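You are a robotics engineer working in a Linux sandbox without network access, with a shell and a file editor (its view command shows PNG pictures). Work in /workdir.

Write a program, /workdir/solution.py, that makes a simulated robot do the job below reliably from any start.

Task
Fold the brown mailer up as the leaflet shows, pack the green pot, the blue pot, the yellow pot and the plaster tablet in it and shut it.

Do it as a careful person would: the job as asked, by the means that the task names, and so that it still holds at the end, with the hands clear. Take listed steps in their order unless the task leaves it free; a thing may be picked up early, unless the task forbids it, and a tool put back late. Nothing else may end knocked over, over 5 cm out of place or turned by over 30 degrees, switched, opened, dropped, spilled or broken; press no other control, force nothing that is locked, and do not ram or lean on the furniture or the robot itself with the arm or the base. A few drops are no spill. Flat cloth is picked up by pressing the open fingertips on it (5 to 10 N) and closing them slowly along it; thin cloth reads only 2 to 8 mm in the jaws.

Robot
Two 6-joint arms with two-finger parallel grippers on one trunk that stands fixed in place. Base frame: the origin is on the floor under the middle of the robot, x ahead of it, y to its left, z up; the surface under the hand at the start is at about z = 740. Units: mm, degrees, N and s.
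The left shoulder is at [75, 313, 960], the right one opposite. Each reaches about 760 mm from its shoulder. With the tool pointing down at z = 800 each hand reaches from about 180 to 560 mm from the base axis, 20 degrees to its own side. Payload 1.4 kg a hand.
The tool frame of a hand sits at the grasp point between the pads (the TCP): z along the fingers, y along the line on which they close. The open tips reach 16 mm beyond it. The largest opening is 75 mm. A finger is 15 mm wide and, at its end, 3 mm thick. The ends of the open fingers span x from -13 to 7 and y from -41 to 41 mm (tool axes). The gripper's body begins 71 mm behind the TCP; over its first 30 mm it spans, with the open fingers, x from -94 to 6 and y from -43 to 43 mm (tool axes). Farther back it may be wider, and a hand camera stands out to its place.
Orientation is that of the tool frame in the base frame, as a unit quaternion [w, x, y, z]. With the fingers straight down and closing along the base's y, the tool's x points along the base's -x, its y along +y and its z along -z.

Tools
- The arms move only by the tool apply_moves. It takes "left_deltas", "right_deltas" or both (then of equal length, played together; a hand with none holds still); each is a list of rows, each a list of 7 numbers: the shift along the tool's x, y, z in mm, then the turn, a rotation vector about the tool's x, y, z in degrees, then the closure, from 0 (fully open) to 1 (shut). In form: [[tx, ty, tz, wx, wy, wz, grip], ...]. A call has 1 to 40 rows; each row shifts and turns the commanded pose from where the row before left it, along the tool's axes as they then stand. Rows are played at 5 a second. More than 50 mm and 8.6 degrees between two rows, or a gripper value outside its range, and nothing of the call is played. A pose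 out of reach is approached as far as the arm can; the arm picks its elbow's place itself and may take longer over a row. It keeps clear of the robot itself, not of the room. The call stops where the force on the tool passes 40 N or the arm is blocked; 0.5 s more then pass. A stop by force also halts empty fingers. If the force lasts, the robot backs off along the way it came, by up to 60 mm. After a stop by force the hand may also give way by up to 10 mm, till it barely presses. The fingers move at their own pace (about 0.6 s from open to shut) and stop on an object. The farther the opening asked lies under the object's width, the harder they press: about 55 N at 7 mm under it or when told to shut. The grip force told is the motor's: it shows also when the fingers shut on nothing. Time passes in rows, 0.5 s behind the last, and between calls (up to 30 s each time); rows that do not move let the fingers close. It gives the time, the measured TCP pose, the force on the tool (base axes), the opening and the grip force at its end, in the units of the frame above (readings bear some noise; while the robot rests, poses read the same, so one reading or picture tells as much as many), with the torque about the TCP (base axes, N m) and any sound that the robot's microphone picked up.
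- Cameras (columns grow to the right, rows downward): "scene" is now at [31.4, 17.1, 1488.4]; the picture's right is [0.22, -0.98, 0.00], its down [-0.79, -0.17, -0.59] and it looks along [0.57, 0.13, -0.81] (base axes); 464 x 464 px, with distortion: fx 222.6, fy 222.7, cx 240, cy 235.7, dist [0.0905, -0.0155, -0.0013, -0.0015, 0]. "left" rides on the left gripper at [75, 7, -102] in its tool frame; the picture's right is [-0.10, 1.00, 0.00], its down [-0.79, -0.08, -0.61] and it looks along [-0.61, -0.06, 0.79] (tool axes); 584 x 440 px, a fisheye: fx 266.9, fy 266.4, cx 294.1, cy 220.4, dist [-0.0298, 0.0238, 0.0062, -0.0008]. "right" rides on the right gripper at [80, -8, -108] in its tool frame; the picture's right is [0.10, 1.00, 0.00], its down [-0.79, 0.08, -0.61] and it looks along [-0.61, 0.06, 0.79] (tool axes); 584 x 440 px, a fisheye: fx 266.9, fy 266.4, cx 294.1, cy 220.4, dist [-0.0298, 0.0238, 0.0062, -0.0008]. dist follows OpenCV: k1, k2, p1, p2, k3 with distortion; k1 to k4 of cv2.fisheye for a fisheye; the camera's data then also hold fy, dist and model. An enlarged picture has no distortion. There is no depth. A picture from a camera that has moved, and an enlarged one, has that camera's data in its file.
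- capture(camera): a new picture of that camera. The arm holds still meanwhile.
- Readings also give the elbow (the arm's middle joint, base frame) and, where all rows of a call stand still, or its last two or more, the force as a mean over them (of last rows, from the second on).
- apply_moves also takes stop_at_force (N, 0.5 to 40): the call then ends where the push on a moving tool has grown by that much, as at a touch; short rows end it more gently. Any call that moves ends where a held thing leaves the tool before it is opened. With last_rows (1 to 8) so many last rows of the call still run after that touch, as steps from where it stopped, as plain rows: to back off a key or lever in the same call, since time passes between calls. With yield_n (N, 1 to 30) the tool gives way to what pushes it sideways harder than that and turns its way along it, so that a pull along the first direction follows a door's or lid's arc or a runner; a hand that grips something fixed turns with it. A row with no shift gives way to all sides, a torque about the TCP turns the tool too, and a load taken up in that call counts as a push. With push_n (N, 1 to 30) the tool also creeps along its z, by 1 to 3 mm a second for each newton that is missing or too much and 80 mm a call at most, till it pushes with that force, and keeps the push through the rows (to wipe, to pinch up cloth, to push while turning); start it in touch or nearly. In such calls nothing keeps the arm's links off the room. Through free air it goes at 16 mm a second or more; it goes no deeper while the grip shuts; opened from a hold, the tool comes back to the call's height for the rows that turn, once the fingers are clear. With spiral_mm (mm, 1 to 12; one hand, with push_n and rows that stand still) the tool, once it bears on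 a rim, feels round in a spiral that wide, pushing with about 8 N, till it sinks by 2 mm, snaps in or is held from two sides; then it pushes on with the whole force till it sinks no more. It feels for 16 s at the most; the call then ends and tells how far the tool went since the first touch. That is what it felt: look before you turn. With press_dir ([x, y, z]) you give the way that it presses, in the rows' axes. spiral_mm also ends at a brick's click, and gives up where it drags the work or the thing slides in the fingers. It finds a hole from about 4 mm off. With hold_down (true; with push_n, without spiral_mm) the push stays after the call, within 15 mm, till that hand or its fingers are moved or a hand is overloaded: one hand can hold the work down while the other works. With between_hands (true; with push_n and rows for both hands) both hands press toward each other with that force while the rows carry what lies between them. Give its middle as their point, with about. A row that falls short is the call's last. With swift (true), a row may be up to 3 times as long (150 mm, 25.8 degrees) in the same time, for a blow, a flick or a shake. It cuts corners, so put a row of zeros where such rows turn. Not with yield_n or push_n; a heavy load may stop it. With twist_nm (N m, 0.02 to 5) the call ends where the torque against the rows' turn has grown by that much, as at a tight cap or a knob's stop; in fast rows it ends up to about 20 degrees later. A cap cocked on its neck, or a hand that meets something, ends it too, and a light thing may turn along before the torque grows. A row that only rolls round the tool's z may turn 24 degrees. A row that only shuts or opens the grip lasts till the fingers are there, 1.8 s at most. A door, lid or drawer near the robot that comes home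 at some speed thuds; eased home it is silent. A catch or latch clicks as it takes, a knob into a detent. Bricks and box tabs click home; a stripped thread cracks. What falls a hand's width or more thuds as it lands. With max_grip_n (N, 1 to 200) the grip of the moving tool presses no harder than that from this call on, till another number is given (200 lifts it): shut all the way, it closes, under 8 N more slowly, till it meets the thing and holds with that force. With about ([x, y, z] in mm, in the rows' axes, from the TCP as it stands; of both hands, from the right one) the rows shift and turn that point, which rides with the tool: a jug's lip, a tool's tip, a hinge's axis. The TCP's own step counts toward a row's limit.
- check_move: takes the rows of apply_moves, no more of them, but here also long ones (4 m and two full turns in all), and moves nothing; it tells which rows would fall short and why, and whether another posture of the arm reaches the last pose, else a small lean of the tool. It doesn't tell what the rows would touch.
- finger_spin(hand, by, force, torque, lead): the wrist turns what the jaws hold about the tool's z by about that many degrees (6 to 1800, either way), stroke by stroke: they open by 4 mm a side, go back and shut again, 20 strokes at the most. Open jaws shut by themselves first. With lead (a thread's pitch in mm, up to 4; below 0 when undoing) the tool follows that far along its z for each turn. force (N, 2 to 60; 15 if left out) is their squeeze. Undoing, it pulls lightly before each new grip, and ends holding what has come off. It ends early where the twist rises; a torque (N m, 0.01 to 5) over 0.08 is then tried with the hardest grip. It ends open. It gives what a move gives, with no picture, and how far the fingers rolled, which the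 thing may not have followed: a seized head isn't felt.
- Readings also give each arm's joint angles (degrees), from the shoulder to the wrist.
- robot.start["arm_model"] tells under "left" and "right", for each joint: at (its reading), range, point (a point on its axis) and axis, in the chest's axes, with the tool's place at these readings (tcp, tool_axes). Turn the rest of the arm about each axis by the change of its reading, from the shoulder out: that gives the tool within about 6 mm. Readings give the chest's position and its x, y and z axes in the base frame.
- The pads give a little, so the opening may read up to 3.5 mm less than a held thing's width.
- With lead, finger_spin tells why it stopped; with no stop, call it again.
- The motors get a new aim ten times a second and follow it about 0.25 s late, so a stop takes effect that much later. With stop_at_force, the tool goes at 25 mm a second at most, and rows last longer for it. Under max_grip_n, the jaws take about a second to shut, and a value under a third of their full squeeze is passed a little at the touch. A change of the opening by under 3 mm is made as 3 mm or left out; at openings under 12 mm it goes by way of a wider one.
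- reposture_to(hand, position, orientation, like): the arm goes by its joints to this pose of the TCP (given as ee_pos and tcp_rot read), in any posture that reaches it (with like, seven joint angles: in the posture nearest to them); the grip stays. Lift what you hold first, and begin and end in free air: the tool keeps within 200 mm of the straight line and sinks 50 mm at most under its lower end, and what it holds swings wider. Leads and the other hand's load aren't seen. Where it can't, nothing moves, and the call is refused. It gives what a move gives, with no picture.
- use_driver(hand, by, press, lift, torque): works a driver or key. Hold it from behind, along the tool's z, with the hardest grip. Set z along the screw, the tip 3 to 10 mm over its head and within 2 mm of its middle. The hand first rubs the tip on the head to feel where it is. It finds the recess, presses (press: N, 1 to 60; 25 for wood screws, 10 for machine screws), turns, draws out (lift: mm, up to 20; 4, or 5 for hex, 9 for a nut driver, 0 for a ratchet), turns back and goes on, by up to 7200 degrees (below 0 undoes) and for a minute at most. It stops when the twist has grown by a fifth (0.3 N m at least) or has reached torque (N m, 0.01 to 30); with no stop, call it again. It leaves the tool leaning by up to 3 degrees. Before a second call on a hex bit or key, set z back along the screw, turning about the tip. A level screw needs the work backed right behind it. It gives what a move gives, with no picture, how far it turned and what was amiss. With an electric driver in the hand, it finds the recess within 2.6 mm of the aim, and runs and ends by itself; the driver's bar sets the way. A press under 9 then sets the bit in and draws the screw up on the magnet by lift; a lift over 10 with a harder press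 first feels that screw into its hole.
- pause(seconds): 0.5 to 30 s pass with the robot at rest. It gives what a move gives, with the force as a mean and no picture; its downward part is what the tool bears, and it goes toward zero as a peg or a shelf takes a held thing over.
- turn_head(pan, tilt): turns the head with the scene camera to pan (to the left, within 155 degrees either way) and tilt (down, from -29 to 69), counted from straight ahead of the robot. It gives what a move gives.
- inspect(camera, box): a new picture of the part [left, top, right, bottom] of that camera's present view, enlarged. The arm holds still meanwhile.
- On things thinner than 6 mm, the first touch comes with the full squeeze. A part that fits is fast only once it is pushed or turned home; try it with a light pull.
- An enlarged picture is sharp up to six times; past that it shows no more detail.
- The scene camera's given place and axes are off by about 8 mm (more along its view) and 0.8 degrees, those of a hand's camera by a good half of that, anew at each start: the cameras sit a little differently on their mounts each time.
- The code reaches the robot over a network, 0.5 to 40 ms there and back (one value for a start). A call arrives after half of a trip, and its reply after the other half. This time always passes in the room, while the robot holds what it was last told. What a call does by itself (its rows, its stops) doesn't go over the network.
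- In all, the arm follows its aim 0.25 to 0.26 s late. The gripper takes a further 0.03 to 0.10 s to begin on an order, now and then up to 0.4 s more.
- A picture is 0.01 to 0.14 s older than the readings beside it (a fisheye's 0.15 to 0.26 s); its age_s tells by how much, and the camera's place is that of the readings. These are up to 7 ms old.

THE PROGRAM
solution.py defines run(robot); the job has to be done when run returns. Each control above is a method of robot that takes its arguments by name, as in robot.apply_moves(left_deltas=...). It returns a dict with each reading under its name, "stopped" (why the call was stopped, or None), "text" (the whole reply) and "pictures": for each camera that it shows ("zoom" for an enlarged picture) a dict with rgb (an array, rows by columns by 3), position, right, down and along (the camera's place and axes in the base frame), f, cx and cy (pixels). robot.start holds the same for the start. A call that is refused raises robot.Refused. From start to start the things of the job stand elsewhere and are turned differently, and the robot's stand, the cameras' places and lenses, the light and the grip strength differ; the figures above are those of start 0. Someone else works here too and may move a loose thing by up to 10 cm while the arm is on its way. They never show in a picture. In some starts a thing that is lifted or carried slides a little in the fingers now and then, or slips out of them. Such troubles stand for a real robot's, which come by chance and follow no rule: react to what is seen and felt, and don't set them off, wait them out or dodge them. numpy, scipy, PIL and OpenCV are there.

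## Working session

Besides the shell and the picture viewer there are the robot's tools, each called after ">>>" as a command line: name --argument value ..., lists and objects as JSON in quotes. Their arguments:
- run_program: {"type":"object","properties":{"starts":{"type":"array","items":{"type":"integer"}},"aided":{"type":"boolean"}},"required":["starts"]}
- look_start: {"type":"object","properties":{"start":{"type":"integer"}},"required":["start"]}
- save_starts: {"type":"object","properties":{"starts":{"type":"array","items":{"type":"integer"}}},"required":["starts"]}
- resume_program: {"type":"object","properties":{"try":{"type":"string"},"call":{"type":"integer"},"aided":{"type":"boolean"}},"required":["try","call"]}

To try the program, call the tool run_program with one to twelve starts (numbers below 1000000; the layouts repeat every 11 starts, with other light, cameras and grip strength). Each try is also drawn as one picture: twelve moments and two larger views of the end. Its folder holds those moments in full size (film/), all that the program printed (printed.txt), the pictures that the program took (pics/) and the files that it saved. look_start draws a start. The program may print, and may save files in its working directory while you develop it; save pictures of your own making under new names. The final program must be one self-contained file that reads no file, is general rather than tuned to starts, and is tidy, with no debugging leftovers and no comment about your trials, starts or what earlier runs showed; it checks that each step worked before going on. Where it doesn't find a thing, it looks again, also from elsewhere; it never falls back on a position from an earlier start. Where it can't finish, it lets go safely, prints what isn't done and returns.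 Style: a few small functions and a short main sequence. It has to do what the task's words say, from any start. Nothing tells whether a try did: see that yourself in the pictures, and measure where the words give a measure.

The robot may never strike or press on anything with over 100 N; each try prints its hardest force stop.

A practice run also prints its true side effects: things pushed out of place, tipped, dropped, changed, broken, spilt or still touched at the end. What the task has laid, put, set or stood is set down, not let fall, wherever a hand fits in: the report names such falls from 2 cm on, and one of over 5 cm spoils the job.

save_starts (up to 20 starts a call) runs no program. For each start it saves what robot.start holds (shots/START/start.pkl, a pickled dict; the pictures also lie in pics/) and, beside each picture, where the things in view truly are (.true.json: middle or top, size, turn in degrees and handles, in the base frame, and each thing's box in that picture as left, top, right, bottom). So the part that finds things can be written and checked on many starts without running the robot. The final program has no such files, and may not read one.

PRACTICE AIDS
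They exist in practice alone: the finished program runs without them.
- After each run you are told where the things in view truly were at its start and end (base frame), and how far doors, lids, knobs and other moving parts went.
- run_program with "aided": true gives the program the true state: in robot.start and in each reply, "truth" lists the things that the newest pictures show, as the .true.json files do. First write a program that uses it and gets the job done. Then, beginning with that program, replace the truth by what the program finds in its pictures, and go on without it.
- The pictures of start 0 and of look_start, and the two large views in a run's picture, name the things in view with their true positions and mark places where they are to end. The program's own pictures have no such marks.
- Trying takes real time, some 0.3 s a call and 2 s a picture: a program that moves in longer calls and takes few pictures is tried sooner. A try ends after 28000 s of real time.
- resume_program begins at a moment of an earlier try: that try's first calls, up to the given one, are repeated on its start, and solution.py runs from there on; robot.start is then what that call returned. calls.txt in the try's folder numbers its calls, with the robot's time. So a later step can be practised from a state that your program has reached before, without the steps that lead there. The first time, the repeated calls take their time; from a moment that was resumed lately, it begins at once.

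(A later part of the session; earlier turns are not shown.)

```bash
cd /workdir; cat src/d_arm.py src/f_move.py
```

```text
from c_see import *

# ---------------------------------------------------------------- the arms

JOINTS = [0, 1, 3, 4, 5, 6]
SPRING = vec(80, 80, 80, 10, 10, 10)          # N m / rad
FRICTION = vec(.2, .7, .55, .48, .42, .3)     # degrees of lag


def reading_pose(reply, h):
    w, x, y, z = reply[h + '_tcp_rot']
    return Pose(reply[h + '_ee_pos'], Rotation.from_quat([x, y, z, w]).as_matrix())


class Arm:
    """An arm's kinematics, and what the pictures tell of the errors of its joints and of its camera's mount."""

    def __init__(self, start, h):
        model, chest = start['arm_model'][h], vec(start['chest position'])
        self.zero, self.limits, self.points, self.axes = (np.array(model[k], float)[JOINTS] for k in ('at', 'range', 'point', 'axis'))
        self.points, self.axes = self.points + chest, unit(self.axes)
        self.tool = Pose(model['tcp'] + chest, Rotation.from_matrix(np.transpose(model['tool_axes'])).as_matrix())
        self.told_mount = self.mount = reading_pose(start, h).inv() @ camera_pose(start['pictures'][h])
        self.error = np.zeros(6)

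    def forward(self, q):
        """The tool's pose, and a point and the axis of each joint."""
        pose, points, axes = Pose(), [], []
        for p, axis, angle in zip(self.points, self.axes, q - self.zero):
            points.append(pose(p))
            axes.append(pose.Q @ axis)
            Q = turn(axis * angle)
            pose = pose @ Pose(p - Q @ p, Q)
        return pose @ self.tool, np.array(points), np.array(axes)

    def inverse(self, goal, q):
        """The joint angles near q that come closest to a pose, and by how many mm they miss it."""
        for _ in range(60):
            pose, points, axes = self.forward(q)
            miss = np.r_[goal.p - pose.p, 200 * cv2.Rodrigues(goal.Q @ pose.Q.T)[0].ravel()]
            if np.linalg.norm(miss) < .05:
                break
            J = np.c_[np.cross(axes, pose.p - points), 200 * axes].T
            step = np.degrees(np.linalg.solve(J.T @ J + 25 * np.eye(6), J.T @ miss))
            q = np.clip(q + step * min(1, 20 / np.abs(step).max()), *(self.limits + (1, -1)).T)
        return q, np.linalg.norm(miss)

    def spheres(self, q, width):
        """Spheres that cover the hand and the links."""
        pose, points, _ = self.forward(q)
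        hand = [(x, s * (width + t) / 2, z, t / 2 + 4) for s in (-1, 1)
                for z, back, t in ((13, -4, 3), (5, -11, 5), (-4, -18, 7), (-14, -28, 11), (-26, -45, 17), (-42, -80, 26), (-60, -94, 26))
                for x in np.arange(6 - t / 2, back, -max(t, 6))]
        hand += [(x, y, -80, 26) for x in (-12, -45, -78) for y in (-38, 0, 38)] + [(-44, 0, -120, 44), (25, 0, -130, 18), (80, 0, -115, 32)]
        hand = np.array(hand)
        links = [np.c_[np.linspace(points[i], points[i + 1], n), np.full(n, r)] for i, n, r in ((1, 7, 58), (2, 8, 52), (3, 3, 48), (4, 2, 44))]
        return np.vstack([np.c_[pose(hand[:, :3]), hand[:, 3]], *links])


def calibrate(arms, blank, sightings):
    """The errors of joints and camera mounts that best explain where the cameras saw the flat blank and the fingers.

    A sighting is (camera, joint angles, pose of the blank or fingers in that camera's frame, its covariance there, is it the fingers)."""
    camera_slack = vec(4, 4, 10, .6, .6, .6)
    slack = np.r_[30, 30, 5, 2 * camera_slack, np.tile(np.r_[1, 1, 1, 2, 2, 3, camera_slack], 2)]
    weights = [np.linalg.cholesky(np.linalg.inv(s[3] + np.diag(vec(1, 1, 1, .2, .2, .2) ** 2))).T for s in sightings]

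    def unpack(x):
        x = x * slack
        own = {h: (d[:6], arms[h].told_mount @ nudge(d[6:])) for h, d in zip((L, R), x[9:].reshape(2, 12))}
        return blank.moved(vec(x[0], x[1], 0, 0, 0, x[2]), blank.p), nudge(x[3:9]), own

    def misfit(x):
        place, head, own = unpack(x)
        parts = [x]
        for (camera, at, seen, _, fingers), weight in zip(sightings, weights):
            if camera == 'scene':
                due = (at @ head).inv() @ place
            else:
                error, mount = own[camera]
                due = mount.inv() if fingers else (arms[camera].forward(at + error)[0] @ mount).inv() @ place
            parts.append(weight @ due.minus(seen))
        return np.concatenate(parts)

    result = least_squares(misfit, np.zeros(len(slack)), loss='soft_l1', f_scale=3, max_nfev=12)
    place, head, own = unpack(result.x)
    for h, arm in arms.items():
        arm.error, arm.mount = own[h]
    return place, head, result


def sighting(camera, at, view, model, info):
    back = np.kron(np.eye(2), view.pose.Q.T)
    return camera, at, view.pose.inv() @ model.pose, back @ np.linalg.inv(info)[:6, :6] @ back.T, isinstance(model, Fingers)
from e_find import *

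# ---------------------------------------------------------------- moving

class Trouble(Exception):
    """A step did not go as it should."""


def require(good, complaint):
    if not good:
        raise Trouble(complaint)


Aim = namedtuple('Aim', 'pose width tip force')
NONE = np.zeros(3)
OPEN = 75


def tool(z, x):
    """The tool's axes from the way the fingers point and the side that the camera is on."""
    x = unit(x - z * (x @ z))
    return np.array([x, np.cross(z, x), z]).T


def fingertip(pose, width, finger):
    """The tip of the finger on a given side, or the middle between the two, in the tool's frame."""
    return vec(1, np.sign(pose[:, 1] @ finger) * width / 2, 16)


class Hand(Arm):
    """An arm in motion. Places on the mailer are written for the right hand; the left one mirrors them."""

    def __init__(self, rig, h):
        super().__init__(rig.reply, h)
        self.rig, self.h, self.mirror = rig, h, vec(SIGN[h], 1, 1)
        self.aim, self.sense = None, np.zeros(6)
        self.restart()

    def restart(self):
        self.command, self.goal = reading_pose(self.rig.reply, self.h), self.joints()

    def joints(self):
        return vec(self.rig.reply[self.h + '_joint angles'])[JOINTS] + self.error

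    def pose(self):
        return self.forward(self.joints())[0]

    def width(self):
        return self.rig.reply[self.h + '_grip_width']

    def at(self, p, Q, width, force=NONE, finger=NONE, frame=None):
        """The aim that puts the fingertips at a place of the mailer's frame and pushes there with a force."""
        frame = frame or self.rig.mailer.pose
        Q = frame.Q @ (self.mirror[:, None] * Q * (1, SIGN[self.h], 1))
        tip = fingertip(Q, width, frame.Q @ (self.mirror * finger))
        return Aim(Pose(frame(self.mirror * p) - Q @ tip, Q), width, tip, frame.Q @ (self.mirror * force))

    def tip(self, frame=None):
        """Where the fingertip of the last aim is, in the mailer's frame."""
        return self.mirror * (frame or self.rig.mailer.pose).inv()(self.pose()(self.aim.tip))

    def upright(self, p, lean, width):
        """The aim over a place in the room, leaning away from the shoulder."""
        away = heading(bearing(p - self.points[0]))
        Q = tool(turn(np.cross(away, Z) * lean) @ -Z, -away)
        return Aim(Pose(p - Q @ (1, 0, 16), Q), width, vec(1, 0, 16), NONE)

    def lean_to_reach(self, p):
        return max(0, (np.linalg.norm((p - self.points[0])[:2]) - 455) / 4.4)

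    def facing(self, aim):
        return vec(bearing(aim.pose.p - self.points[0]), 30, 90, 45, 90, 0)

    def reaches(self, aim):
        """Whether the aim is in reach, with some room to spare."""
        q, miss = self.inverse(aim.pose, self.facing(aim))
        return miss < 1 and (np.abs(q[:, None] - self.limits) > 7).all()

    def solve(self, aim, near):
        q, miss = self.inverse(aim.pose, near)
        require(miss < 10, 'a place is out of reach')
        return q

    def target(self, aim, q):
        """The pose to command so that the soft joints come to rest at q, pushing as aimed."""
        _, points, axes = self.forward(q)
        self.sense = np.where(np.abs(q - self.goal) > .15, np.sign(q - self.goal), self.sense)
        torque = np.cross(axes, aim.pose(aim.tip) - points) @ aim.force / 1000
        self.aim, self.goal = aim, q
        q = q - self.error + np.degrees(torque / SPRING) + FRICTION * self.sense
        return self.forward(np.clip(q, *(self.limits + (.7, -.7)).T))[0]

    def rows_to(self, pose, step):
        return int(max(np.linalg.norm(pose.p - self.command.p) / step, np.linalg.norm(pose.minus(self.command)[3:]) / 8)) + 1

    def rows(self, pose, width, n):
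        Q, shift = self.command.Q, (pose.p - self.command.p) / n
        spin = rotvec(Q.T @ pose.Q) / n
        self.command = pose
        return [[*map(float, np.r_[shift @ Q @ turn(spin * i), spin, np.clip(1 - width / OPEN, 0, 1)])] for i in range(n)]

    def go(self, *aims, step=15, **options):
        """Through the aims, in straight lines."""
        self.rig.move({self: aims}, step, **options)

    def swing(self, q, width):
        """Aims that lead to a posture with all joints turning evenly."""
        n = int(np.abs(q - self.goal).max() / 5.5) + 1
        return [Aim(self.forward(a)[0], width, vec(1, 0, 16), NONE) for a in np.linspace(self.goal, q, n + 1)[1:]]

    def travel(self, aim):
        self.go(*self.swing(self.solve(aim, self.facing(aim)), aim.width)[:-1], aim, step=48)

    def let_go(self, width, back=60, then=NONE):
        """Opens where it is, draws back along the fingers, and goes on by a shift in the mailer's frame."""
        pose, tip = Pose(self.pose().p, self.aim.pose.Q), self.aim.tip
        drawn = pose @ Pose((0, 0, -back))
        away = Pose(self.rig.mailer.pose.Q @ (self.mirror * then)) @ drawn
        self.go(Aim(pose, self.aim.width, tip, NONE), *[Aim(p, width, tip, NONE) for p in (pose, pose, drawn, away)], step=22, max_grip_n=200)

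    def home(self):
        aim = self.upright(vec(290, -400 * SIGN[self.h], TABLE + 200), 0, OPEN)
        if np.abs(self.command.minus(aim.pose)).max() > 20:
            self.travel(aim)


class Rig:
    """The robot, and what it knows of the mailer."""

    def __init__(self, robot):
        self.robot, self.reply, self.clicks = robot, robot.start, 0
        self.hands = {h: Hand(self, h) for h in (L, R)}
        self.head, self.lens = Pose(), robot.start['pictures']['scene']
        self.mailer, self.holder, self.table = Mailer(Pose()), None, None

    def note(self, reply):
        self.reply = reply
        self.clicks += 'click' in str(reply.get('heard'))

    def move(self, ways, step=15, slow=1, **options):
        """Takes one hand or both through their aims, by so many mm a row at most and so many rows an aim at least."""
        rows = {hand.h + '_deltas': [] for hand in ways}
        for aims in zip(*ways.values()):
            poses = [hand.target(aim, hand.solve(aim, hand.goal)) for hand, aim in zip(ways, aims)]
            n = max(slow, *(hand.rows_to(pose, step) for hand, pose in zip(ways, poses)))
            for hand, aim, pose in zip(ways, aims, poses):
                rows[hand.h + '_deltas'] += hand.rows(pose, aim.width, n)
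        for i in range(0, max(map(len, rows.values())), 40):
            self.note(self.robot.apply_moves(**{k: r[i:i + 40] for k, r in rows.items()}, **options))
            if self.reply['stopped'] or any('out of reach' in k for k in self.reply):
                for hand in ways:
                    hand.restart()
                raise Trouble(self.reply['stopped'] or 'the arms were in each other\'s way')

    def wait(self, seconds):
        self.note(self.robot.pause(seconds=seconds))

    def view(self, picture, pose):
        spheres = np.vstack([hand.spheres(hand.joints(), hand.width()) for hand in self.hands.values()])
        return View(picture, pose, spheres[np.linalg.norm(spheres[:, :3] - pose.p, axis=1) > spheres[:, 3] + 8])

    def from_hand(self, hand):
        time.sleep(.3)
        picture = self.robot.capture(camera=hand.h)['pictures'][hand.h]
        hand.seen_from = hand.inverse(camera_pose(picture) @ hand.told_mount.inv(), hand.joints() - hand.error)[0]
        return self.view(picture, hand.forward(hand.seen_from + hand.error)[0] @ hand.mount)

    def from_head(self, points=None):
        """The scene camera's view, or the part of it that holds the points, enlarged."""
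        if points is None:
            picture = self.lens = self.robot.capture(camera='scene')['pictures']['scene']
        else:
            size = np.array(self.lens['rgb'].shape[1::-1])
            uv = project(self.lens, camera_pose(self.lens) @ self.head, points)
            half = np.clip((np.ptp(uv, axis=0) / size).max() / 2, 1 / 12, .5) * size
            middle = np.clip((uv.min(0) + uv.max(0)) / 2, half, size - half)
            picture = self.robot.inspect(camera='scene', box=[*map(float, np.r_[middle - half, middle + half])])['pictures']['zoom']
        return self.view(picture, camera_pose(picture) @ self.head)

    def look(self, hand=None, expect=None, doubt=None):
        """Finds the mailer anew. expect: hinges' likely angles; doubt: hinges' ranges to search."""
        mailer = self.mailer.folded(expect or {})
        corners = mailer.pose(np.vstack(mailer.solids()))
        views = [self.from_hand(hand)] if hand else []
        views.append(self.from_head(corners + 45 * unit(corners - corners.mean(0))))
        mailer, quality = settle(views, mailer, doubt or {})
        if quality < .5:
            yaw = bearing(mailer.pose.Q[:, 0])
            rough = find_mailer(self.from_head(), mailer, self.mailer.pose.p, 150, yaw + np.arange(-50, 51, 5))
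            mailer, quality = max((mailer, quality), settle(views, rough, doubt or {}), key=lambda r: r[1])
        require(quality > .3, 'the mailer is not to be made out')
        self.mailer = mailer
        return mailer.angles
```

```bash
cd /workdir; cat src/c_see.py src/e_find.py
```

```text
from b_card import *

# ---------------------------------------------------------------- pictures

CARD_TINT = vec(.165, .245)       # log(R/G), log(G/B) of the card against white


def sample(image, uv):
    """The image at pixel places (rows of points), nan outside."""
    uv = np.nan_to_num(uv - .5).astype(np.float32)
    return cv2.remap(image, uv[..., 0], uv[..., 1], cv2.INTER_LINEAR, borderValue=(np.nan,) * 4)


def project(c, pose, P):
    """The pixels at which a lens with a pose sees points."""
    x, y, z = np.moveaxis(pose.inv()(P), -1, 0)
    if c.get('model') == 'fisheye':
        r = np.hypot(x, y) + 1e-9
        t = np.minimum(np.arctan2(r, z), 1.5)
        k = t * np.polyval([*c['dist'][::-1], 1], t * t) / r
        a, b = x * k, y * k
    else:
        a, b = x / np.maximum(z, 1), y / np.maximum(z, 1)
        k1, k2, p1, p2, k3 = c.get('dist', [0] * 5)
        rr = a * a + b * b
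        k = np.polyval([k3, k2, k1, 1], np.minimum(rr, 3))
        a, b = a * k + 2 * p1 * a * b + p2 * (rr + 2 * a * a), b * k + p1 * (rr + 2 * b * b) + 2 * p2 * a * b
    return np.stack([c['cx'] + c['f'] * a, c['cy'] + c.get('fy', c['f']) * b], -1)


class View:
    """A picture, its camera's pose, and the spheres round the robot's parts that may hide things."""

    def __init__(self, picture, pose=None, spheres=np.zeros((0, 4))):
        self.lens, self.pose, self.spheres = picture, pose or camera_pose(picture), spheres
        x = np.log(cv2.GaussianBlur(picture['rgb'].astype(np.float32), (0, 0), .8) + 6)
        tint = -np.diff(x, axis=2)
        white = (x[..., 1] > np.log(95)) & (np.abs(tint).max(2) < .2)
        self.tint = tint - (np.median(tint[white][::7], 0) if white.any() else 0)
        self.light = x[..., 1] - (np.median(x[..., 1][white][::7]) if white.any() else 5)
        brown = self.tint @ (CARD_TINT / (CARD_TINT @ CARD_TINT))
        stray = np.abs(self.tint @ (unit(CARD_TINT)[::-1] * (1, -1)))
        self.brown = (np.clip(brown, 0, 1.4) * (stray < .07 + .04 * brown) * (brown < 3)).astype(np.float32)
        self.brown[x[..., 1] < np.log(15)] = np.nan

    def project(self, P):
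        return project(self.lens, self.pose, P)

    def hidden(self, P, margin=0):
        """Which points have a part of the robot in front of them."""
        ray, C = P - self.pose.p, self.spheres[:, :3] - self.pose.p
        along = unit(ray) @ C.T
        near = (C * C).sum(1) - along ** 2 < (self.spheres[:, 3] + margin * np.linalg.norm(C, axis=1)) ** 2
        return (near & (along > 0) & (along < np.linalg.norm(ray, axis=1)[:, None] + self.spheres[:, 3])).any(1)


def camera_pose(picture):
    axes = np.array([picture[k] for k in ('right', 'down', 'along')], float).T
    return Pose(picture['position'], Rotation.from_matrix(axes).as_matrix())


def edge_offsets(view, P, out, kind, reach):
    """How many mm outside each place the picture has its edge, how sure that is, and the way in which it is measured."""
    uv = view.project(P)
    slope = np.stack([view.project(P + d) - uv for d in np.eye(3)], -1)
    along = unit(np.einsum('nij,nj->ni', slope, np.cross(out, P - view.pose.p)))
    normal = along[:, ::-1] * (1, -1)
    way = np.einsum('ni,nij->nj', normal, slope)
    scale = np.linalg.norm(way, axis=1) * np.sign((way * out).sum(1))
    pixel = np.maximum(1 / np.abs(scale), reach / 14)
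    n = int(np.clip(reach / np.median(pixel), 2, 14))
    steps = np.arange(-n - 3, n + 4)
    line = uv[:, None] + (normal * (scale * pixel)[:, None])[:, None] * steps[:, None]
    brown, light = (sum(sample(m, line + along[:, None] * d) for d in (-1.2, 1.2)) / 2 for m in (view.brown, view.light))
    kind = kind[:, None]
    value = np.where(kind == RIM, brown, np.where(kind == FOLD, light * 4, -2 * np.exp(light)))

    def sides(b):
        return (b[:, :-6] + b[:, 1:-5] + b[:, 2:-4]) / 3, (b[:, 4:-2] + b[:, 5:-1] + b[:, 6:]) / 3

    fall, (inside, outside) = np.subtract(*sides(value)), sides(brown)
    fall = np.where(kind == FOLD, np.minimum(np.abs(fall), 1 + np.abs(fall) / 10) * (inside > .6) * (outside > .6), fall)
    fall = np.nan_to_num(fall * np.where(kind == RIM, outside < .6, (kind == FOLD) | (sides(light)[0] < -.7)))
    best, rows = np.argmax(fall - .3 * np.abs(steps[3:-3]) / n, 1), np.arange(len(P))
    window = value[rows[:, None], best[:, None] + np.arange(7)]
    high, low = window[:, :2].mean(1)[:, None], window[:, 5:].mean(1)[:, None]
    part = np.clip((window[:, 1:6] - low) / np.where(high == low, 1, high - low), 0, 1).sum(1)
    sure = np.clip(fall[rows, best] / .3 - 1, 0, 1) * np.where(kind[:, 0] == FOLD, .5, 1)
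    seen = np.isfinite(brown[:, n + 3]) | (kind[:, 0] == DARK)
    return np.nan_to_num(best - n + part - 2.5) * pixel, sure, way / scale[:, None], seen


def measure(view, model, reach, shift=0):
    """The model's edges in a view: their offsets, weights, kinds, and their rates with the model's values and a shift."""
    P, out, kind, motion = model.edges(view.pose.p - shift)
    keep = ~view.hidden(P + shift, .02) | (kind == DARK)
    if keep.sum() < 3:
        return np.zeros(0), np.zeros(0), np.zeros(0), np.zeros((0, motion.shape[1])), np.zeros((0, 3))
    offset, sure, way, seen = edge_offsets(view, P[keep] + shift, out[keep], kind[keep], reach)
    return tuple(a[seen] for a in (offset, sure, kind[keep], np.einsum('ni,nji->nj', way, motion[keep]), way))


def fit(views, model, slack, reaches=(20, 14, 9, 6, 4, 3)):
    """Moves the model, within about its slack, till its edges lie on those of the views; the first view sets the place.

    Gives the model and the information matrix of its values."""
    n = len(slack)
    stiff = vec(*slack, *[2.5] * (3 * len(views) - 3)) ** -2
    d = np.zeros(len(stiff))
    for reach in reaches:
        now, shifts, parts = model.moved(d[:n]), np.r_[0, 0, 0, d[n:]].reshape(-1, 3), []
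        for i, view in enumerate(views):
            offset, sure, _, rate, way = measure(view, now, reach, shifts[i])
            parts.append((offset, sure, np.c_[rate, np.kron(np.eye(len(views))[i, 1:], way)]))
        offset, sure, J = map(np.concatenate, zip(*parts))
        step = 0 * d
        for i in range(1, 5):
            w = sure / (1 + ((offset - J @ step) / max(1.5, reach / 2 / i)) ** 2) ** 2 / 3
            info = J.T @ (J * w[:, None]) + np.diag(stiff)
            step = np.linalg.solve(info, J.T @ (w * offset) - stiff * d)
        d += step
    return model.moved(d[:n]), np.linalg.inv(np.linalg.inv(info)[:n, :n])


def support(views, model, within=2.5):
    """How many of the model's edge samples the views bear out, and how many they should."""
    found = due = 0
    for view in views:
        offset, sure, kind, _, _ = measure(view, model, within * 1.5)
        found += (sure * np.exp(-(offset / within) ** 2)).sum()
        due += np.where(kind == FOLD, .35, 1).sum()
    return found, due


def settle(views, mailer, doubt):
    """The mailer fitted to the views, with doubtful hinges searched over their ranges; and the share of its edges found."""
    def slack(loose):
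        return np.r_[15, 15, 1, .5, .5, 6, [loose if n in doubt else 5 if abs(mailer.angles[n]) > 6 else 2 for n in HINGES]]

    def merit(m):
        found, due = support(views, m)
        return found - .3 * due

    mailer = fit(views, mailer, slack(20), (24, 18, 12, 8, 6, 4, 3))[0]
    for name, (low, high) in doubt.items():
        mailer = max((mailer.folded({name: a}) for a in [mailer.angles[name], *range(low, high + 1, 5)]), key=merit)
    if doubt:
        mailer = fit(views, mailer, slack(5), (6, 4, 3))[0]
    found, due = support(views, mailer)
    return mailer, found / max(due, 30)
from d_arm import *

# ---------------------------------------------------------------- finding things

POT = np.array([heading(a) * 18 + z * Z for a in range(0, 360, 20) for z in (19, 28)])
TABLET = 'plaster tablet'
BLOCK = np.array([(a * 24, b * 16, z) for a in (-1, 1) for b in (-1, 1) for z in (0, 20)], float)
Kind = namedtuple('Kind', 'tint hue_range solid yaws width')
THINGS = {'green pot': Kind((-.2, .32), 22, POT, [0], 36),
          'blue pot': Kind((-.31, -.33), 22, POT, [0], 36),
          'yellow pot': Kind((.19, .7), 10, POT, [0], 36),
          TABLET: Kind((.15, .07), 19, BLOCK, range(0, 180, 5), 48)}


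def grid(middle, span, cell):
    """Level points round a middle; rows run along y and columns along x."""
    steps = np.arange(-(span // cell), span // cell + 1) * cell
    return middle + np.stack(np.meshgrid(steps, steps, 0), -1)[:, :, 0]


def chart(view, image, points, unknown):
    """What an image shows at the points of a grid."""
    hidden = view.hidden(points[::4, ::4].reshape(-1, 3)).reshape(points[::4, ::4].shape[:2])
    values = sample(image, view.project(points))
    hidden = np.kron(hidden, np.ones((4, 4), bool))[:len(points), :len(points)]
    return np.where(hidden | np.isnan(values), unknown, values).astype(np.float32)


def match(view, likeness, solids, middle, span, cell, yaws):
    """The place and turn on the table, within a span of a middle, at which solids best cover the likeness; and how well."""
    top, eye, best = max(s[:, 2].max() for s in solids) * .8, view.pose.p, (-1, None)
    middle = vec(*middle[:2], TABLE + top)
    shadows = [[on_table(*middle[:2], yaw)(s) - eye for s in solids] for yaw in yaws]
    shadows = [[(eye + s * (middle[2] - eye[2]) / s[:, 2:] - middle)[:, :2] / cell for s in each] for each in shadows]
    ring = int(np.ceil(max(7, 2.5 * cell) / cell))
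    half = int(max(np.abs(s).max() for each in shadows for s in each)) + ring + 1
    points = grid(middle, span + half * cell, cell)
    seen = chart(view, likeness.astype(np.float32), points, .4)
    for yaw, each in zip(yaws, shadows):
        shape = np.zeros((2 * half + 1,) * 2, np.uint8)
        for s in each:
            cv2.fillConvexPoly(shape, cv2.convexHull(np.int32((s + half) * 16)), 1, shift=4)
        rim = cv2.dilate(shape, cv2.getStructuringElement(cv2.MORPH_ELLIPSE, (2 * ring + 1,) * 2)) - shape
        scores = cv2.matchTemplate(seen, np.float32(shape / shape.sum() - rim / rim.sum()), cv2.TM_CCORR)
        _, score, _, (i, j) = cv2.minMaxLoc(scores)
        if score > best[0]:
            best = score, on_table(*points[j + half, i + half, :2], yaw)
    return best


def find_thing(view, name, middle, span):
    """The pose of a pot or the tablet near a place, and how well it matches."""
    kind = THINGS[name]
    ratio = view.tint.astype(np.float32).view(np.complex64)[..., 0] / complex(*kind.tint)
    likeness = (np.abs(np.angle(ratio, deg=True)) < kind.hue_range) & (np.abs(ratio) > .5) & (np.abs(ratio) < 2.6) & (view.light > -1.3)
    likeness = likeness * np.clip((view.light + 1.5) / .8, 0, 1)
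    pose = match(view, likeness, [kind.solid], middle, span, 2.5, kind.yaws[::3])[1]
    return match(view, likeness, [kind.solid], pose.p, 9, .75, kind.yaws)


def find_mailer(view, mailer, middle, span, yaws):
    likeness = np.where(np.isnan(view.brown), .4, (view.brown > .55) & (view.tint @ unit(CARD_TINT) < .7))
    return Mailer(match(view, likeness, mailer.solids(), middle, span, 5, yaws)[1], mailer.angles)


Table = namedtuple('Table', 'front left points room')


def find_table(view, blank):
    """The table's front and left edge, and for points on it the distance to the nearest thing or edge."""
    points = grid(vec(450, 0, TABLE), 550, 2.5)
    xs, ys, (x, y, _) = points[0, :, 0], points[:, 0, 1], blank.pose(MIDDLE)
    light, a, b = (chart(view, m, points, np.nan) for m in (view.light, *np.moveaxis(view.tint, -1, 0).copy()))
    plain = np.hypot(a, b) < .11
    top = np.where(plain, light, np.nan)

    def edge(top, light, places):
        """Going outwards, the first line along which the light falls."""
        fall = np.nan_to_num(np.sort(np.nan_to_num(top[:, :-4] - light[:, 4:], nan=-9), 0))
        count = (fall > -9).sum(0)
        fall = fall[np.minimum(len(fall) - (count * .6).astype(int), len(fall) - 1), np.arange(len(count))] * (count > 25)
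        first = np.argmax(np.r_[fall > .07, True])
        return places[min(first + 2 + np.argmax(np.r_[fall[first:first + 4], 0]), len(places) - 1)]

    across, nearer = np.abs(ys) < 250, np.flatnonzero((xs < x) & (xs > 170))[::-1]
    front = edge(top[across][:, nearer], light[across][:, nearer], xs[nearer])
    along = (xs > front + 15) & (xs < front + 350)
    left = edge(top[ys > y][:, along].T, light[ys > y][:, along].T, ys[ys > y])
    free = cv2.blur(np.float32(plain & (light > -.8)), (3, 3)) > .5
    free &= (xs > front) & (xs < front + 350) & (ys < left)[:, None]
    return Table(front, left, points, cv2.distanceTransform(np.uint8(free), cv2.DIST_L2, 5) * 2.5)
```

```bash
cd /workdir; cat src/g_lay.py
```

```text
from f_move import *

# ---------------------------------------------------------------- getting ready

SURVEY = [(19, 11, 113, 31, 83, -107), (62, 32, 97, 37, 130, -74), (12, 40, 83, 66, 47, 12), (6, 24, 107, 36, 43, 76), (39, 54, 48, 78, 88, 105)]
SQUARE = -90                      # the mailer's turn when its front faces the robot
FLAT = SQUARE - 12                # while its front edge is lifted
ASKEW = SQUARE + 58               # and while its back wall is creased


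def yaw_of(pose):
    return bearing(pose.Q[:, 0])


def sight_blank(rig, camera, view, blank):
    """A sighting of the flat blank by a camera whose errors are not yet known, if it is a good one."""
    best = []
    for start in (blank, find_mailer(view, blank, blank.pose.p, 120, yaw_of(blank.pose) + np.arange(-30, 31, 5))):
        model, info = fit([view], start, np.r_[20, 20, 20, 4, 4, 4, [.01] * len(HINGES)], (32, 26, 20, 14, 9, 6, 4, 3, 3))
        best.append((*support([view], model), model, info))
    found, due, model, info = max(best, key=lambda b: b[0])
    at = view.pose if camera == 'scene' else rig.hands[camera].seen_from
    return [sighting(camera, at, view, model, info)] if found > max(60, .7 * due) else []


def find_blank(rig):
    view = rig.from_head()
    rig.mailer = find_mailer(view, Mailer(Pose()), vec(470, 30, 0), 260, range(0, 360, 5))
    return sight_blank(rig, 'scene', rig.from_head(grid(rig.mailer.pose(MIDDLE), 260, 260).reshape(-1, 3)), rig.mailer)


def survey(rig):
    """Looks at the flat blank from many sides, to learn where cameras and fingers truly are."""
    rig.note(rig.robot.turn_head(pan=0, tilt=60))
    for hand in rig.hands.values():
        hand.home()
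    sightings = find_blank(rig)
    require(sightings, 'the flat mailer is not to be seen')
    for h, hand in rig.hands.items():
        seen = []
        for q in SURVEY:
            hand.go(*hand.swing(vec(q), OPEN), step=48)
            view = rig.from_hand(hand)
            seen += sight_blank(rig, h, view, rig.mailer)
            fingers, info = fit([view], Fingers(view.pose @ hand.mount.inv(), OPEN), vec(15, 15, 15, 1.5, 1.5, 1.5), (12, 9, 6, 4, 3, 2, 1.5, 1.5))
            if support([view], fingers, 1)[0] > 42:
                sightings.append(sighting(h, hand.seen_from, view, fingers, info))
        hand.home()
        require(len(seen) > 2, 'the hand\'s camera does not show the mailer')
        sightings += seen
    before = rig.mailer.pose
    sightings += find_blank(rig)
    require(np.linalg.norm(rig.mailer.pose.p - before.p) < 12, 'the mailer was moved')
    place, rig.head, _ = calibrate(rig.hands, before, sightings)
    rig.mailer = Mailer(place)
    for hand in rig.hands.values():
        hand.goal = hand.joints()
    rig.table = find_table(rig.from_head(), rig.mailer)


def search(rig, names):
    """Where things are: as the head sees them, with the hands out of the way, or else as a hand sees them from above."""
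    found = {}

    def scan(view, middle):
        for name in names:
            seen = find_thing(view, name, middle, 250)
            found[name] = max(found.get(name, seen), seen, key=lambda s: s[0])
        return min(score for score, _ in found.values()) > .56

    for hand in rig.hands.values():
        if not (rig.holder and rig.holder.hand is hand):
            hand.home()
    middles = [vec(rig.table.front + 190, y, TABLE) for y in (rig.table.left - 210, rig.table.left - 580)]
    good = [scan(rig.from_head(grid(middle, 230, 230).reshape(-1, 3)), middle) for middle in middles][-1]
    for hand in rig.hands.values():
        for y in (-330, -120):
            if not good and not rig.holder:
                hand.travel(hand.upright(vec(400, y * SIGN[hand.h], TABLE + 260), 10, OPEN))
                good = scan(rig.from_hand(hand), vec(480, y * SIGN[hand.h], 0))
                hand.home()
    for name, (score, _) in found.items():
        require(score > .45, f'the {name} is not to be seen')
    return {name: pose for name, (_, pose) in found.items()}


Grasp = namedtuple('Grasp', 'hand lean across')


def grasp_aim(grasp, name, thing, height):
    """The aim that has the pads at the middle of a thing; the tablet is taken by its ends, or else across."""
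    aim = grasp.hand.upright(thing.p, grasp.lean, OPEN)
    spin = wrap(yaw_of(thing) + 90 * grasp.across - bearing(aim.pose.Q[:, 1]), 180) if name == TABLET else 0
    Q = turn(0, 0, spin) @ aim.pose.Q
    return aim._replace(pose=Pose(thing.p + (height + 11) * Z - Q @ (-3, 0, 4), Q))


def choose_grasp(rig, name, thing):
    hand = min(rig.hands.values(), key=lambda hand: np.linalg.norm(thing.p - hand.points[0]))
    for lean in range(16, 53, 6):
        for across in range(1 + (name == TABLET)):
            if all(hand.reaches(grasp_aim(Grasp(hand, lean, across), name, thing, z)) for z in (0, 120)):
                return Grasp(hand, lean, across)
    raise Trouble(f'the {name} is out of reach')


def easy(grasp):
    return grasp.lean < 25 and not grasp.across


def pick(rig, name, thing):
    """Takes a thing up; gives the grasp and the thing's pose in the hand."""
    grasp, height = choose_grasp(rig, name, thing), 120
    hand = grasp.hand
    hand.travel(grasp_aim(grasp, name, thing, height))
    for _ in range(6):
        before, (score, thing) = thing, find_thing(rig.from_hand(hand), name, thing.p, 130)
        require(score > .45, f'the {name} is not where it was')
        stayed = np.linalg.norm(thing.p - before.p) < (9 if height < 120 else 25)
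        if stayed and height < 120:
            break
        height, grasp = 50 if stayed else 120, grasp if stayed else choose_grasp(rig, name, thing)
        require(grasp.hand is hand, f'the {name} was moved')
        hand.go(grasp_aim(grasp, name, thing, height), step=35)
    hand.go(*(grasp_aim(grasp, name, thing, z) for z in (45, 25, 7)), step=12)
    hand.go(hand.aim._replace(width=0), max_grip_n=30)
    if abs(hand.width() - (32 if grasp.across else THINGS[name].width)) > 10:
        hand.let_go(OPEN, 0, 110 * Z)
        raise Trouble(f'the {name} is not in the hand')
    held = hand.pose().inv() @ thing
    held.p[1] -= (held.p + held.Q[:, 2] * 18)[1]
    return grasp, held


def carrying(hand, held, p, yaw):
    """The aim that has a held thing upright with its foot at p and the jaws' line at a bearing."""
    Q = turn(0, 0, yaw - bearing(held.Q[1])) @ held.Q.T
    return Aim(Pose(p - Q @ held.p, Q), 0, vec(1, 0, 16), NONE)


def carry(hand, held, place, yaw, height=40):
    """Lifts a held thing and brings it over a place, turning the jaws' line to a bearing."""
    foot, start = (hand.aim.pose @ held).p * (1, 1, 0) + place * Z, bearing(hand.aim.pose.Q[:, 1])
    hand.go(*(carrying(hand, held, foot + (place - foot) * t + height * Z, start + wrap(yaw - start) * t) for t in np.linspace(0, 1, 5)), step=30)
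    require(hand.width() > 20, 'a thing slipped out')


def park(rig, name, thing, place):
    (hand, _, across), held = pick(rig, name, thing)
    yaw, start = bearing(hand.upright(place, 0, 0).pose.Q[:, 1]), bearing(hand.aim.pose.Q[:, 1])
    yaw += across * np.copysign(60, wrap(start - yaw))
    carry(hand, held, place, yaw)
    hand.go(*(carrying(hand, held, place + z * Z, yaw) for z in (12, 5, -1)), step=7)
    hand.let_go(hand.width() + 22, 0, 90 * Z)


def work_places(rig):
    """Where the flat blank is to lie, and where the box is then folded."""
    y = np.clip(rig.table.left - 370, -45, 25)
    return on_table(max(400, rig.table.front + 125), y + 15, FLAT), on_table(max(400, rig.table.front + 70), y, SQUARE)


def between(a, b, t):
    """The blank part of the way from one place to another, turning about its middle."""
    yaw = yaw_of(a) + wrap(yaw_of(b) - yaw_of(a)) * t
    return on_table(*(a(MIDDLE) * (1 - t) + b(MIDDLE) * t - turn(0, 0, yaw) @ MIDDLE)[:2], yaw)


def route(rig):
    """The places that the flat blank is slid through. A big turn is made near the table's front, with no panel quite over its edge."""
    here, goal = rig.mailer.pose, work_places(rig)[0]
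    spin, stops = wrap(FLAT - yaw_of(here)), [here]
    for yaw in FLAT - np.sign(spin) * np.arange(30, abs(spin) - 12, 30)[::-1]:
        near = min(max(P @ turn(0, 0, yaw + d)[0] for P in outline - MIDDLE) for outline in OUTLINES for d in (-15, 0, 15))
        stops.append(on_table(*((max(395, rig.table.front + 15 - near), goal.p[1], 0) - turn(0, 0, yaw) @ MIDDLE)[:2], yaw))
    return stops + [goal]


def room_needed(rig):
    """For the points of the table: how far each is from where the mailer and the hands will sweep."""
    flat, work = work_places(rig)
    stops = [*route(rig), on_table(*work.p[:2], ASKEW), work]
    shapes = [between(a, b, t)(s) for a, b in zip(stops, stops[1:]) for t in np.linspace(0, 1, 12) for s in OUTLINES]
    shapes.append(work([(-255, -70, 0), (255, -70, 0), (255, 45, 0), (-255, 45, 0)]))
    clear = np.ones(rig.table.room.shape, np.uint8)
    for shape in shapes:
        cv2.fillPoly(clear, [np.int32((shape - rig.table.points[0, 0])[:, :2] / 2.5)], 0)
    return cv2.distanceTransform(clear, cv2.DIST_L2, 5) * 2.5


def set_aside(rig, name, things, apart):
    """Moves a thing to the nearest place that is free, in easy reach and apart from the work."""
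    points, table = rig.table.points, rig.table
    reach = np.min([np.linalg.norm((points - hand.points[0])[..., :2], axis=2) for hand in rig.hands.values()], 0)
    gaps = {n: np.linalg.norm(points - thing.p, axis=2) for n, thing in things.items()}
    others = np.min([gaps[n] for n in things if n != name] + [0 * reach + 99], 0)
    room = np.where(gaps[name] < 60, np.minimum(table.left - points[..., 1], points[..., 0] - table.front), table.room)
    lack = sum(np.maximum(0, a) for a in (48 - apart, 35 - room, 78 - others, reach - 470, 250 - reach))
    cost = 30 * lack + .3 * gaps[name] - np.minimum(apart, 75) - np.minimum(room, 70) + 9e3 * (points[..., 1] * things[name].p[1] < 0)
    park(rig, name, things[name], points.reshape(-1, 3)[cost.argmin()])


def clear_table(rig):
    """Sets the things that are in the way, or hard to take, to the side."""
    for _ in range(9):
        things = search(rig, THINGS)
        rig.table = find_table(rig.from_head(), rig.mailer)
        apart = room_needed(rig)
        awkward = [name for name, thing in things.items() if not easy(choose_grasp(rig, name, thing))
                   or apart.flat[np.linalg.norm(rig.table.points - thing.p, axis=2).argmin()] < 32]
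        if not awkward:
            return
        set_aside(rig, min(awkward, key=lambda name: things[name].p[0]), things, apart)
    raise Trouble('there is no room on the table')


def drag(rig, goal, press=9):
    """Slides the flat blank with a fingertip of each hand; the tips go farther, since they slip."""
    here = rig.mailer.pose
    spin, shift = wrap(yaw_of(goal) - yaw_of(here)) * 1.5, (goal(MIDDLE) - here(MIDDLE)) * 1.3
    n = int(max(np.linalg.norm(shift) / 14, abs(spin) / 6)) + 2
    tracks = {hand: np.array([here(MIDDLE) + shift * (t - .1) + 80 * heading(-90 * SIGN[h] + spin * (t - .5)) + 3 * Z for t in np.linspace(0, 1, n)])
              for h, hand in rig.hands.items()}

    def aims(*stops):
        return {hand: [hand.upright(P[i] + z * Z, max(15, *map(hand.lean_to_reach, P)), 0)
                       ._replace(force=down * (pull * unit(np.gradient(P, axis=0)[i] + 1e-6) - Z)) for i, z, down, pull in stops]
                for hand, P in tracks.items()}

    for hand, (aim,) in aims((0, 55, 0, 0)).items():
        hand.travel(aim)
    rig.move(aims(*[(0, z, 0, 0) for z in (35, 18, 10, 5, 0)], *[(0, 0, press * k, 0) for k in (.5, 1, 1)]), 25)
    rig.move(aims(*[(i, 0, press, .5) for i in range(n)]), 25)
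    rig.move(aims((-1, 0, press, 0), (-1, 0, press / 2, 0), (-1, 8, 0, 0), (-1, 55, 0, 0)), 25)
    rig.mailer = Mailer(goal, rig.mailer.angles)


def lay_square(rig):
    """Brings the flat blank in front of the robot, with its lid at the far side."""
    for _ in range(20):
        rig.look()
        here, *stops = route(rig)
        off = here.minus(stops[-1])
        if abs(off[0]) < 12 and abs(off[1]) < 22 and abs(off[5]) < 5:
            return
        drag(rig, between(here, stops[0], min(1, 75 / np.linalg.norm(stops[0](MIDDLE) - here(MIDDLE)))))
    raise Trouble('the mailer does not slide')
```

```bash
cd /workdir; cat src/h_fold.py
```

```text
from g_lay import *

# ---------------------------------------------------------------- folding the tray

def slope(angle):
    """The way along a panel that rises towards the front at an angle."""
    return turn(-angle, 0, 0) @ -Y


def wall_point(u, pitch, angle, r):
    """A place r up the front wall, which stands at an angle to the table while the base is pitched up about its back edge."""
    return vec(u, 49, 1.5) + 98.2 * slope(pitch) + r * slope(angle)


def wall_tool(angle, lean):
    return turn(90 - angle, 0, 0) @ turn(0, lean, 0) @ tool(-Z, X)


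def side_tool(lean, aside):
    return turn(0, lean, 0) @ turn(aside, 0, 0) @ tool(-Z, -Y)


def end_tool(lean, spin):
    return turn(0, 0, spin) @ turn(0, lean, 0) @ tool(-Z, -X)


class Holder:
    """A hand that pinches the front wall."""

    def __init__(self, hand, lean, angle=85):
        self.hand, self.lean, self.frame = hand, lean, hand.rig.mailer.pose
        self.u, v, z = hand.tip()
        self.r = z - 1.5
        self.shift = (v - wall_point(0, 0, angle, self.r)[1]) * Y

    def at(self, pitch, angle, press=10, frame=None):
        p = wall_point(self.u, pitch, angle, self.r) + self.shift
        return self.hand.at(p, wall_tool(angle, self.lean), 0, -press * Z, frame=frame or self.frame)

    def go(self, *stops, step=15):
        self.hand.go(*(self.at(*stop) for stop in stops), step=step)
        require(self.hand.width() > 1, 'the front wall slipped out')


def release(rig, angle=65):
    """The holder lets the front wall down to an angle and leaves it."""
    holder, rig.holder = rig.holder, None
    if holder:
        holder.hand.go(holder.at(0, angle, 0))
        holder.hand.let_go(30, 75, vec(90, 0, 40))
        rig.mailer.angles['front'] = min(rig.mailer.angles['front'], angle)


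def hold_front(rig, hand, lean, u=55):
    """Has the hand hold the creased front wall upright."""
    if rig.holder and rig.holder.hand is hand:
        return
    release(rig)
    angle = np.clip(rig.look(doubt={'front': (10, 90)})['front'], 35, 88)
    hand.travel(hand.at(wall_point(u, 0, angle, 100) + vec(20, 0, 40), wall_tool(angle, lean), 40))
    angle = np.clip(rig.look(hand)['front'], 35, 88)
    hand.go(*(hand.at(wall_point(u, 0, angle, r), wall_tool(angle, lean), w) for r, w in ((90, 40), (60, 40), (22, 40), (22, 26), (22, 15), (22, 7), (22, 0), (22, 0))))
    require(1 < hand.width() < 5, 'the front wall is not in the hand')
    hand.go(*(hand.at(wall_point(u, 0, a, 22), wall_tool(a, lean), 0, -8 * Z) for a in np.linspace(angle, 85, 4)), step=10)
    rig.look(expect={'front': 85})
    rig.holder = Holder(hand, lean)


def get_under(rig, u, push):
    """A fingertip of the left hand pushes on the front edge, lifts it by friction and rolls under it. Tells whether it did."""
    hand = rig.hands[L]

    def finger(p, angle=76, lean=-8, spin=15, force=NONE):
        return hand.at(p, turn(0, 0, -spin) @ wall_tool(angle, lean), 64, force, finger=-Y - Z)

    hand.travel(finger((u, -116, 45)))
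    rig.look(hand)
    hand.go(*(finger((u, -111, z), force=f * -Z) for z, f in ((10, 0), (6, 0), (2, 0), (-1, 3))))
    z = hand.tip()[2]
    hand.go(finger((u, -100, z), force=(0, 0, -3)), finger((u, -100, z), force=(0, push, -3)), step=8)
    touch = vec(0, hand.tip()[1] + 100, z)
    for stops in (((0,), (1,), (2,), (3,), (4, 76, 0)), ((5, 76, 15), (5, 76, 30)), ((6, 66, 30, 5), (8, 56, 30, 0), (11, 52, 30, 0))):
        if hand.tip()[1] < -86:
            hand.go(*(finger(wall_point(u, a, a, 51) - 1.5 * slope(a + 90) + touch, *how, force=(.5 + a / 60) * slope(a + 90) - push * slope(a))
                      for a, *how in stops), step=4, slow=3)
    if hand.tip()[1] < -78:
        return True
    hand.go(hand.aim._replace(force=NONE, pose=Pose(25 * Z) @ hand.aim.pose))
    return False


def lift_front(rig):
    """The right hand holds the back wall down while the left one gets under the front edge and pinches it."""
    left, right, u = rig.hands[L], rig.hands[R], 42

    def press(z, force=0, spin=-55, u=42):
        return right.at((u, 88, z), turn(0, 0, 10) @ turn(0, 25, 0) @ tool(-Z, heading(spin)), 0, (0, 0, -force))

    right.travel(press(70))
    right.go(press(12), press(7), press(3), press(3, 22), step=25)
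    pinched = any(get_under(rig, u, push) for push in (6, 7.5, 5))
    if pinched:
        right.go(press(3, 16, -25), step=25)
        left.go(*(left.at(wall_point(u, a, a, r) - 1.5 * slope(a + 90), wall_tool(50, 30), w, (.5 + a / 60) * slope(a + 90) - push * slope(a), -Y - Z)
                  for a, r, w, push in ((15, 51, 64, 6), (20, 50, 58, 6), (28, 46, 50, 5), (36, 36, 42, 3), (44, 26, 34, 1), (50, 20, 30, 0))), step=8)
        left.go(*(left.at(wall_point(u, 50, 50, 20), wall_tool(50, 30), w, 1.5 * slope(140)) for w in (19, 7, 0, 0)))
        pinched = 1 < left.width() < 5
    right.go(press(5, 0, -25), press(60, 0, -25, 60), press(120, 0, -25, 220), step=30)
    right.home()
    require(pinched, 'the front edge did not come up')
    rig.holder = Holder(left, 30)
    rig.holder.u, rig.holder.r, rig.holder.shift = u, 20, NONE


def crease_back(rig, pitch):
    """The holder lifts the blank, lowers it on to its far end and turns the base over on to the back wall; then sets it down."""
    holder, work = rig.holder, work_places(rig)[1]
    start, bent = holder.frame, rig.mailer.angles['front'] * .5

    def at(frame, pitch, angle, rise=0, press=0, back=0):
        return holder.at(pitch, angle, press, frame @ Pose((0, -back, rise)))

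    def turned(t):
        return on_table(*work.p[:2], SQUARE + (ASKEW - SQUARE) * t)

    askew = turned(1)
    way = [at(between(start, askew @ Pose((0, -25, 0)), t), pitch + (85 - pitch) * t, 55 + (30 + bent) * t, 8 + 120 * t) for t in np.linspace(0, 1, 8)]
    way += [at(askew, 85 + 15 * t, 85 + 15 * t + bent, 128 * (1 - t), 0, 25 * (1 - t)) for t in np.linspace(.2, 1, 5)]
    holder.hand.go(*way, step=20)
    holder.hand.go(*(at(askew, a, min(a + bent, 156), 0, 6) for a in range(100, 141, 10)), at(askew, 156, 156, press=10))
    rig.wait(5)
    way = [at(askew, a, a, rise) for a, rise in ((135, 5), (120, 15), (105, 20), (90, 20), (75, 20))]
    way += [at(turned(1 - t), 70 - 50 * t, 75 + 15 * t, 12) for t in np.linspace(0, 1, 8)]
    holder.hand.go(*way, at(work, 8, 90, 5), step=20)
    holder.frame = work
    holder.go((0, 85, 8), step=8)
    rig.mailer = Mailer(work, rig.mailer.angles)
    rig.look(expect={'front': 85, 'back': 75}, doubt={'back': (0, 100)})
    rig.holder = Holder(holder.hand, holder.lean)


def raise_walls(rig):
    """Leaflet 2: the front and back walls."""
    angles = rig.look()
    if angles['front'] < 20:
        rig.holder = None
        lay_square(rig)
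        lift_front(rig)
        crease_back(rig, 50)
    if rig.mailer.angles['back'] < 66:
        hold_front(rig, rig.hands[L], 30, 40)
        crease_back(rig, 0)
    require(rig.mailer.angles['back'] > 62, 'the back wall does not stay up')


def fold_ear(rig, hand, wall):
    name, side = f'{hand.h} {wall} ear', -1 if wall == 'front' else 1
    flip, Q = vec(1, -side, 1), end_tool(33, 10 * (side < 0))

    def at(angle, r=32, gap=3, push=0, shift=NONE):
        hinge = vec(99.7, side * (49 + 18.5 / np.tan(np.radians(rig.mailer.angles[wall]))), 20)
        return hand.at(hinge + flip * (r * heading(angle) - gap * heading(angle + 90)) + shift, Q, 0, flip * push * heading(angle + 90))

    hand.travel(at(-45, 40, shift=vec(45, 0, 60)))
    rig.look(hand)
    hand.go(at(-45, 40, shift=vec(45, 0, 35)), at(-45, 40, shift=vec(45, 0, 10)), at(-45, 40), step=20)
    hand.go(at(-20, 36), *(at(a, min(32, 38 - a / 14), push=1.5) for a in (0, 15, 30, 45, 60, 75, 90, 110, 130, 150)), at(165, 26, 0, 2), step=10)
    rig.wait(3)
    hand.go(*(at(a, 30, 8) for a in (115, 90, 60)), at(50, 30, 10, shift=vec(35, 0, 25)), at(50, 30, 10, shift=vec(70, 0, 50)), step=20)
    require(rig.look(hand, {name: 95}, {name: (0, 130)})[name] > 75, f'the {name} does not stay in')


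def fold_ears(rig, h):
    """Leaflet 3, on one side."""
    for wall in ('front', 'back'):
        if rig.mailer.angles[f'{h} {wall} ear'] < 75:
            hold_front(rig, rig.hands[OTHER[h]], 30 if h == R else 15, 40 if h == R else 55)
            fold_ear(rig, rig.hands[h], wall)


def side_aim(hand, u, z, lean, width, press=0, v=-12, aside=25):
    """Jaws across the side wall; the place is that of the upper, inner finger."""
    return hand.at((u, v, z), side_tool(lean, aside), width, -press * Z, finger=Z - X)


def crease_side(rig):
    """The holder pitches the base so that the right hand gets under the side flap and can crease it."""
    hand, name = rig.hands[R], 'right outer'
    if rig.mailer.angles[name] > 25:
        return

    def way(*stops):
        return [side_aim(hand, u, z, 45, 0, v=-20, aside=15) for u, z in stops]

    hold_front(rig, rig.hands[L], 30, 40)
    hand.travel(*way((265, 60)))
    rig.look(hand)
    rig.holder.go((10, 88, 0), (20, 88, 0), (30, 88, 0))
    hand.go(*way((228, 12), (196, 10), (190, 28)), step=10)
    rig.holder.go((15, 82, 0), (5, 75, 0), (0, 75, 10))
    hand.go(*way((178, 48), (160, 68), (135, 82), (110, 86), (95, 84)), step=10)
    rig.wait(2)
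    hand.go(*way((125, 82), (160, 66), (195, 45), (245, 55)))
    require(rig.look(hand, {name: 42, 'front': 75}, {name: (0, 70)})[name] > 25, 'the right side wall does not stay up')


def bear_on_ears(rig):
    """The left hand's fingers press on the left ears, which stands the front and back walls up; the holder leaves."""
    hand = rig.hands[L]

    def at(z, width, press=0, aside=.3):
        return hand.at((76, 2, z), end_tool(40, 4), width, (0, aside * press, -press))

    hold_front(rig, rig.hands[R], 15)
    rig.holder.go((0, 80))
    hand.travel(at(100, 44))
    rig.look(hand, {'front': 80})
    hand.go(at(85, 44), at(70, 44), at(58, 44), at(54, 44), at(50, 44), at(46, 44, 4))
    rig.move({hand: [at(43, 36, 6), at(40, 28, 8), at(37, 20, 12), at(36, 14, 12)],
              rig.holder.hand: [rig.holder.at(0, a, 5) for a in (85, 90, 94, 94)]}, 6)
    hand.go(at(36, 14, 12, 0))
    release(rig, 92)
    hand.go(at(36, 14, 6, 0), at(36, 19, 6, 0), at(36, 19, 6, 0))


def roll_side(rig, hand):
    """Leaflet 4 and 5 on one side: up with the wall, over the ears, and down till its tab clicks. The hand keeps its pinch."""
    def way(*stops):
        return [side_aim(hand, *stop) for stop in stops]

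    clicks, h = rig.clicks, hand.h
    hand.go(*way((185, 42, 45, 0), (172, 57, 45, 15), (163, 66, 45, 35), (154, 72, 45, 58), (134, 80, 45, 58), (114, 82, 45, 58), (96, 78, 45, 62)), step=10)
    hand.go(*way((82, 73, 45, 66), (70, 66, 45, 66), (66, 50, 32, 62), (69, 36, 20, 54), (75, 23, 10, 44), (81, 14, 5, 34, 2), (86, 13, 5, 24, 2)), step=8)
    hand.go(*way(*[(98, 13, 3, 0)] * 8), step=8, max_grip_n=25)
    for lean in (-6, -15, -20):
        if rig.clicks == clicks:
            hand.go(*way(*[(99, 13, lean, 0, 10)] * 2), step=8)
    hand.go(*way(*[(99, 13, 0, 0)] * 2))
    require(rig.clicks > clicks, f'the {h} tab did not click')
    rig.mailer.angles.update({f'{h} outer': 90, f'{h} top': 82, f'{h} inner': 98, f'{h} front ear': 90, f'{h} back ear': 90, 'front': 88, 'back': 87})


def roll_right(rig):
    hand = rig.hands[R]
    bear_on_ears(rig)
    hand.travel(side_aim(hand, 235, 55, 45, 0))
    rig.look(hand, {'front': 88, 'back': 87})
    roll_side(rig, hand)
    rig.hands[L].let_go(35, 0, vec(0, 0, 80))


def roll_left(rig):
    """The right hand tips the tray by its finished wall so that the left one gets under the other flap."""
    left, right = rig.hands[L], rig.hands[R]
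    left.travel(side_aim(left, 260, 60, 45, 0))
    rig.look(left)
    grip, foot = right.aim, rig.mailer.pose((104, 0, 0))

    def tipped(angle, press=0):
        return grip._replace(pose=grip.pose.moved(np.r_[NONE, angle * rig.mailer.pose.Q[:, 1]], foot), force=-press * Z)

    right.go(tipped(5), tipped(11))
    left.go(*(side_aim(left, u, z, 45, 0) for u, z in ((228, 14), (194, 12), (190, 30))), step=10)
    right.go(tipped(4), tipped(0, 10))
    roll_side(rig, left)
    for hand in (left, right):
        hand.let_go(26, 0, vec(0, 0, 85))
```

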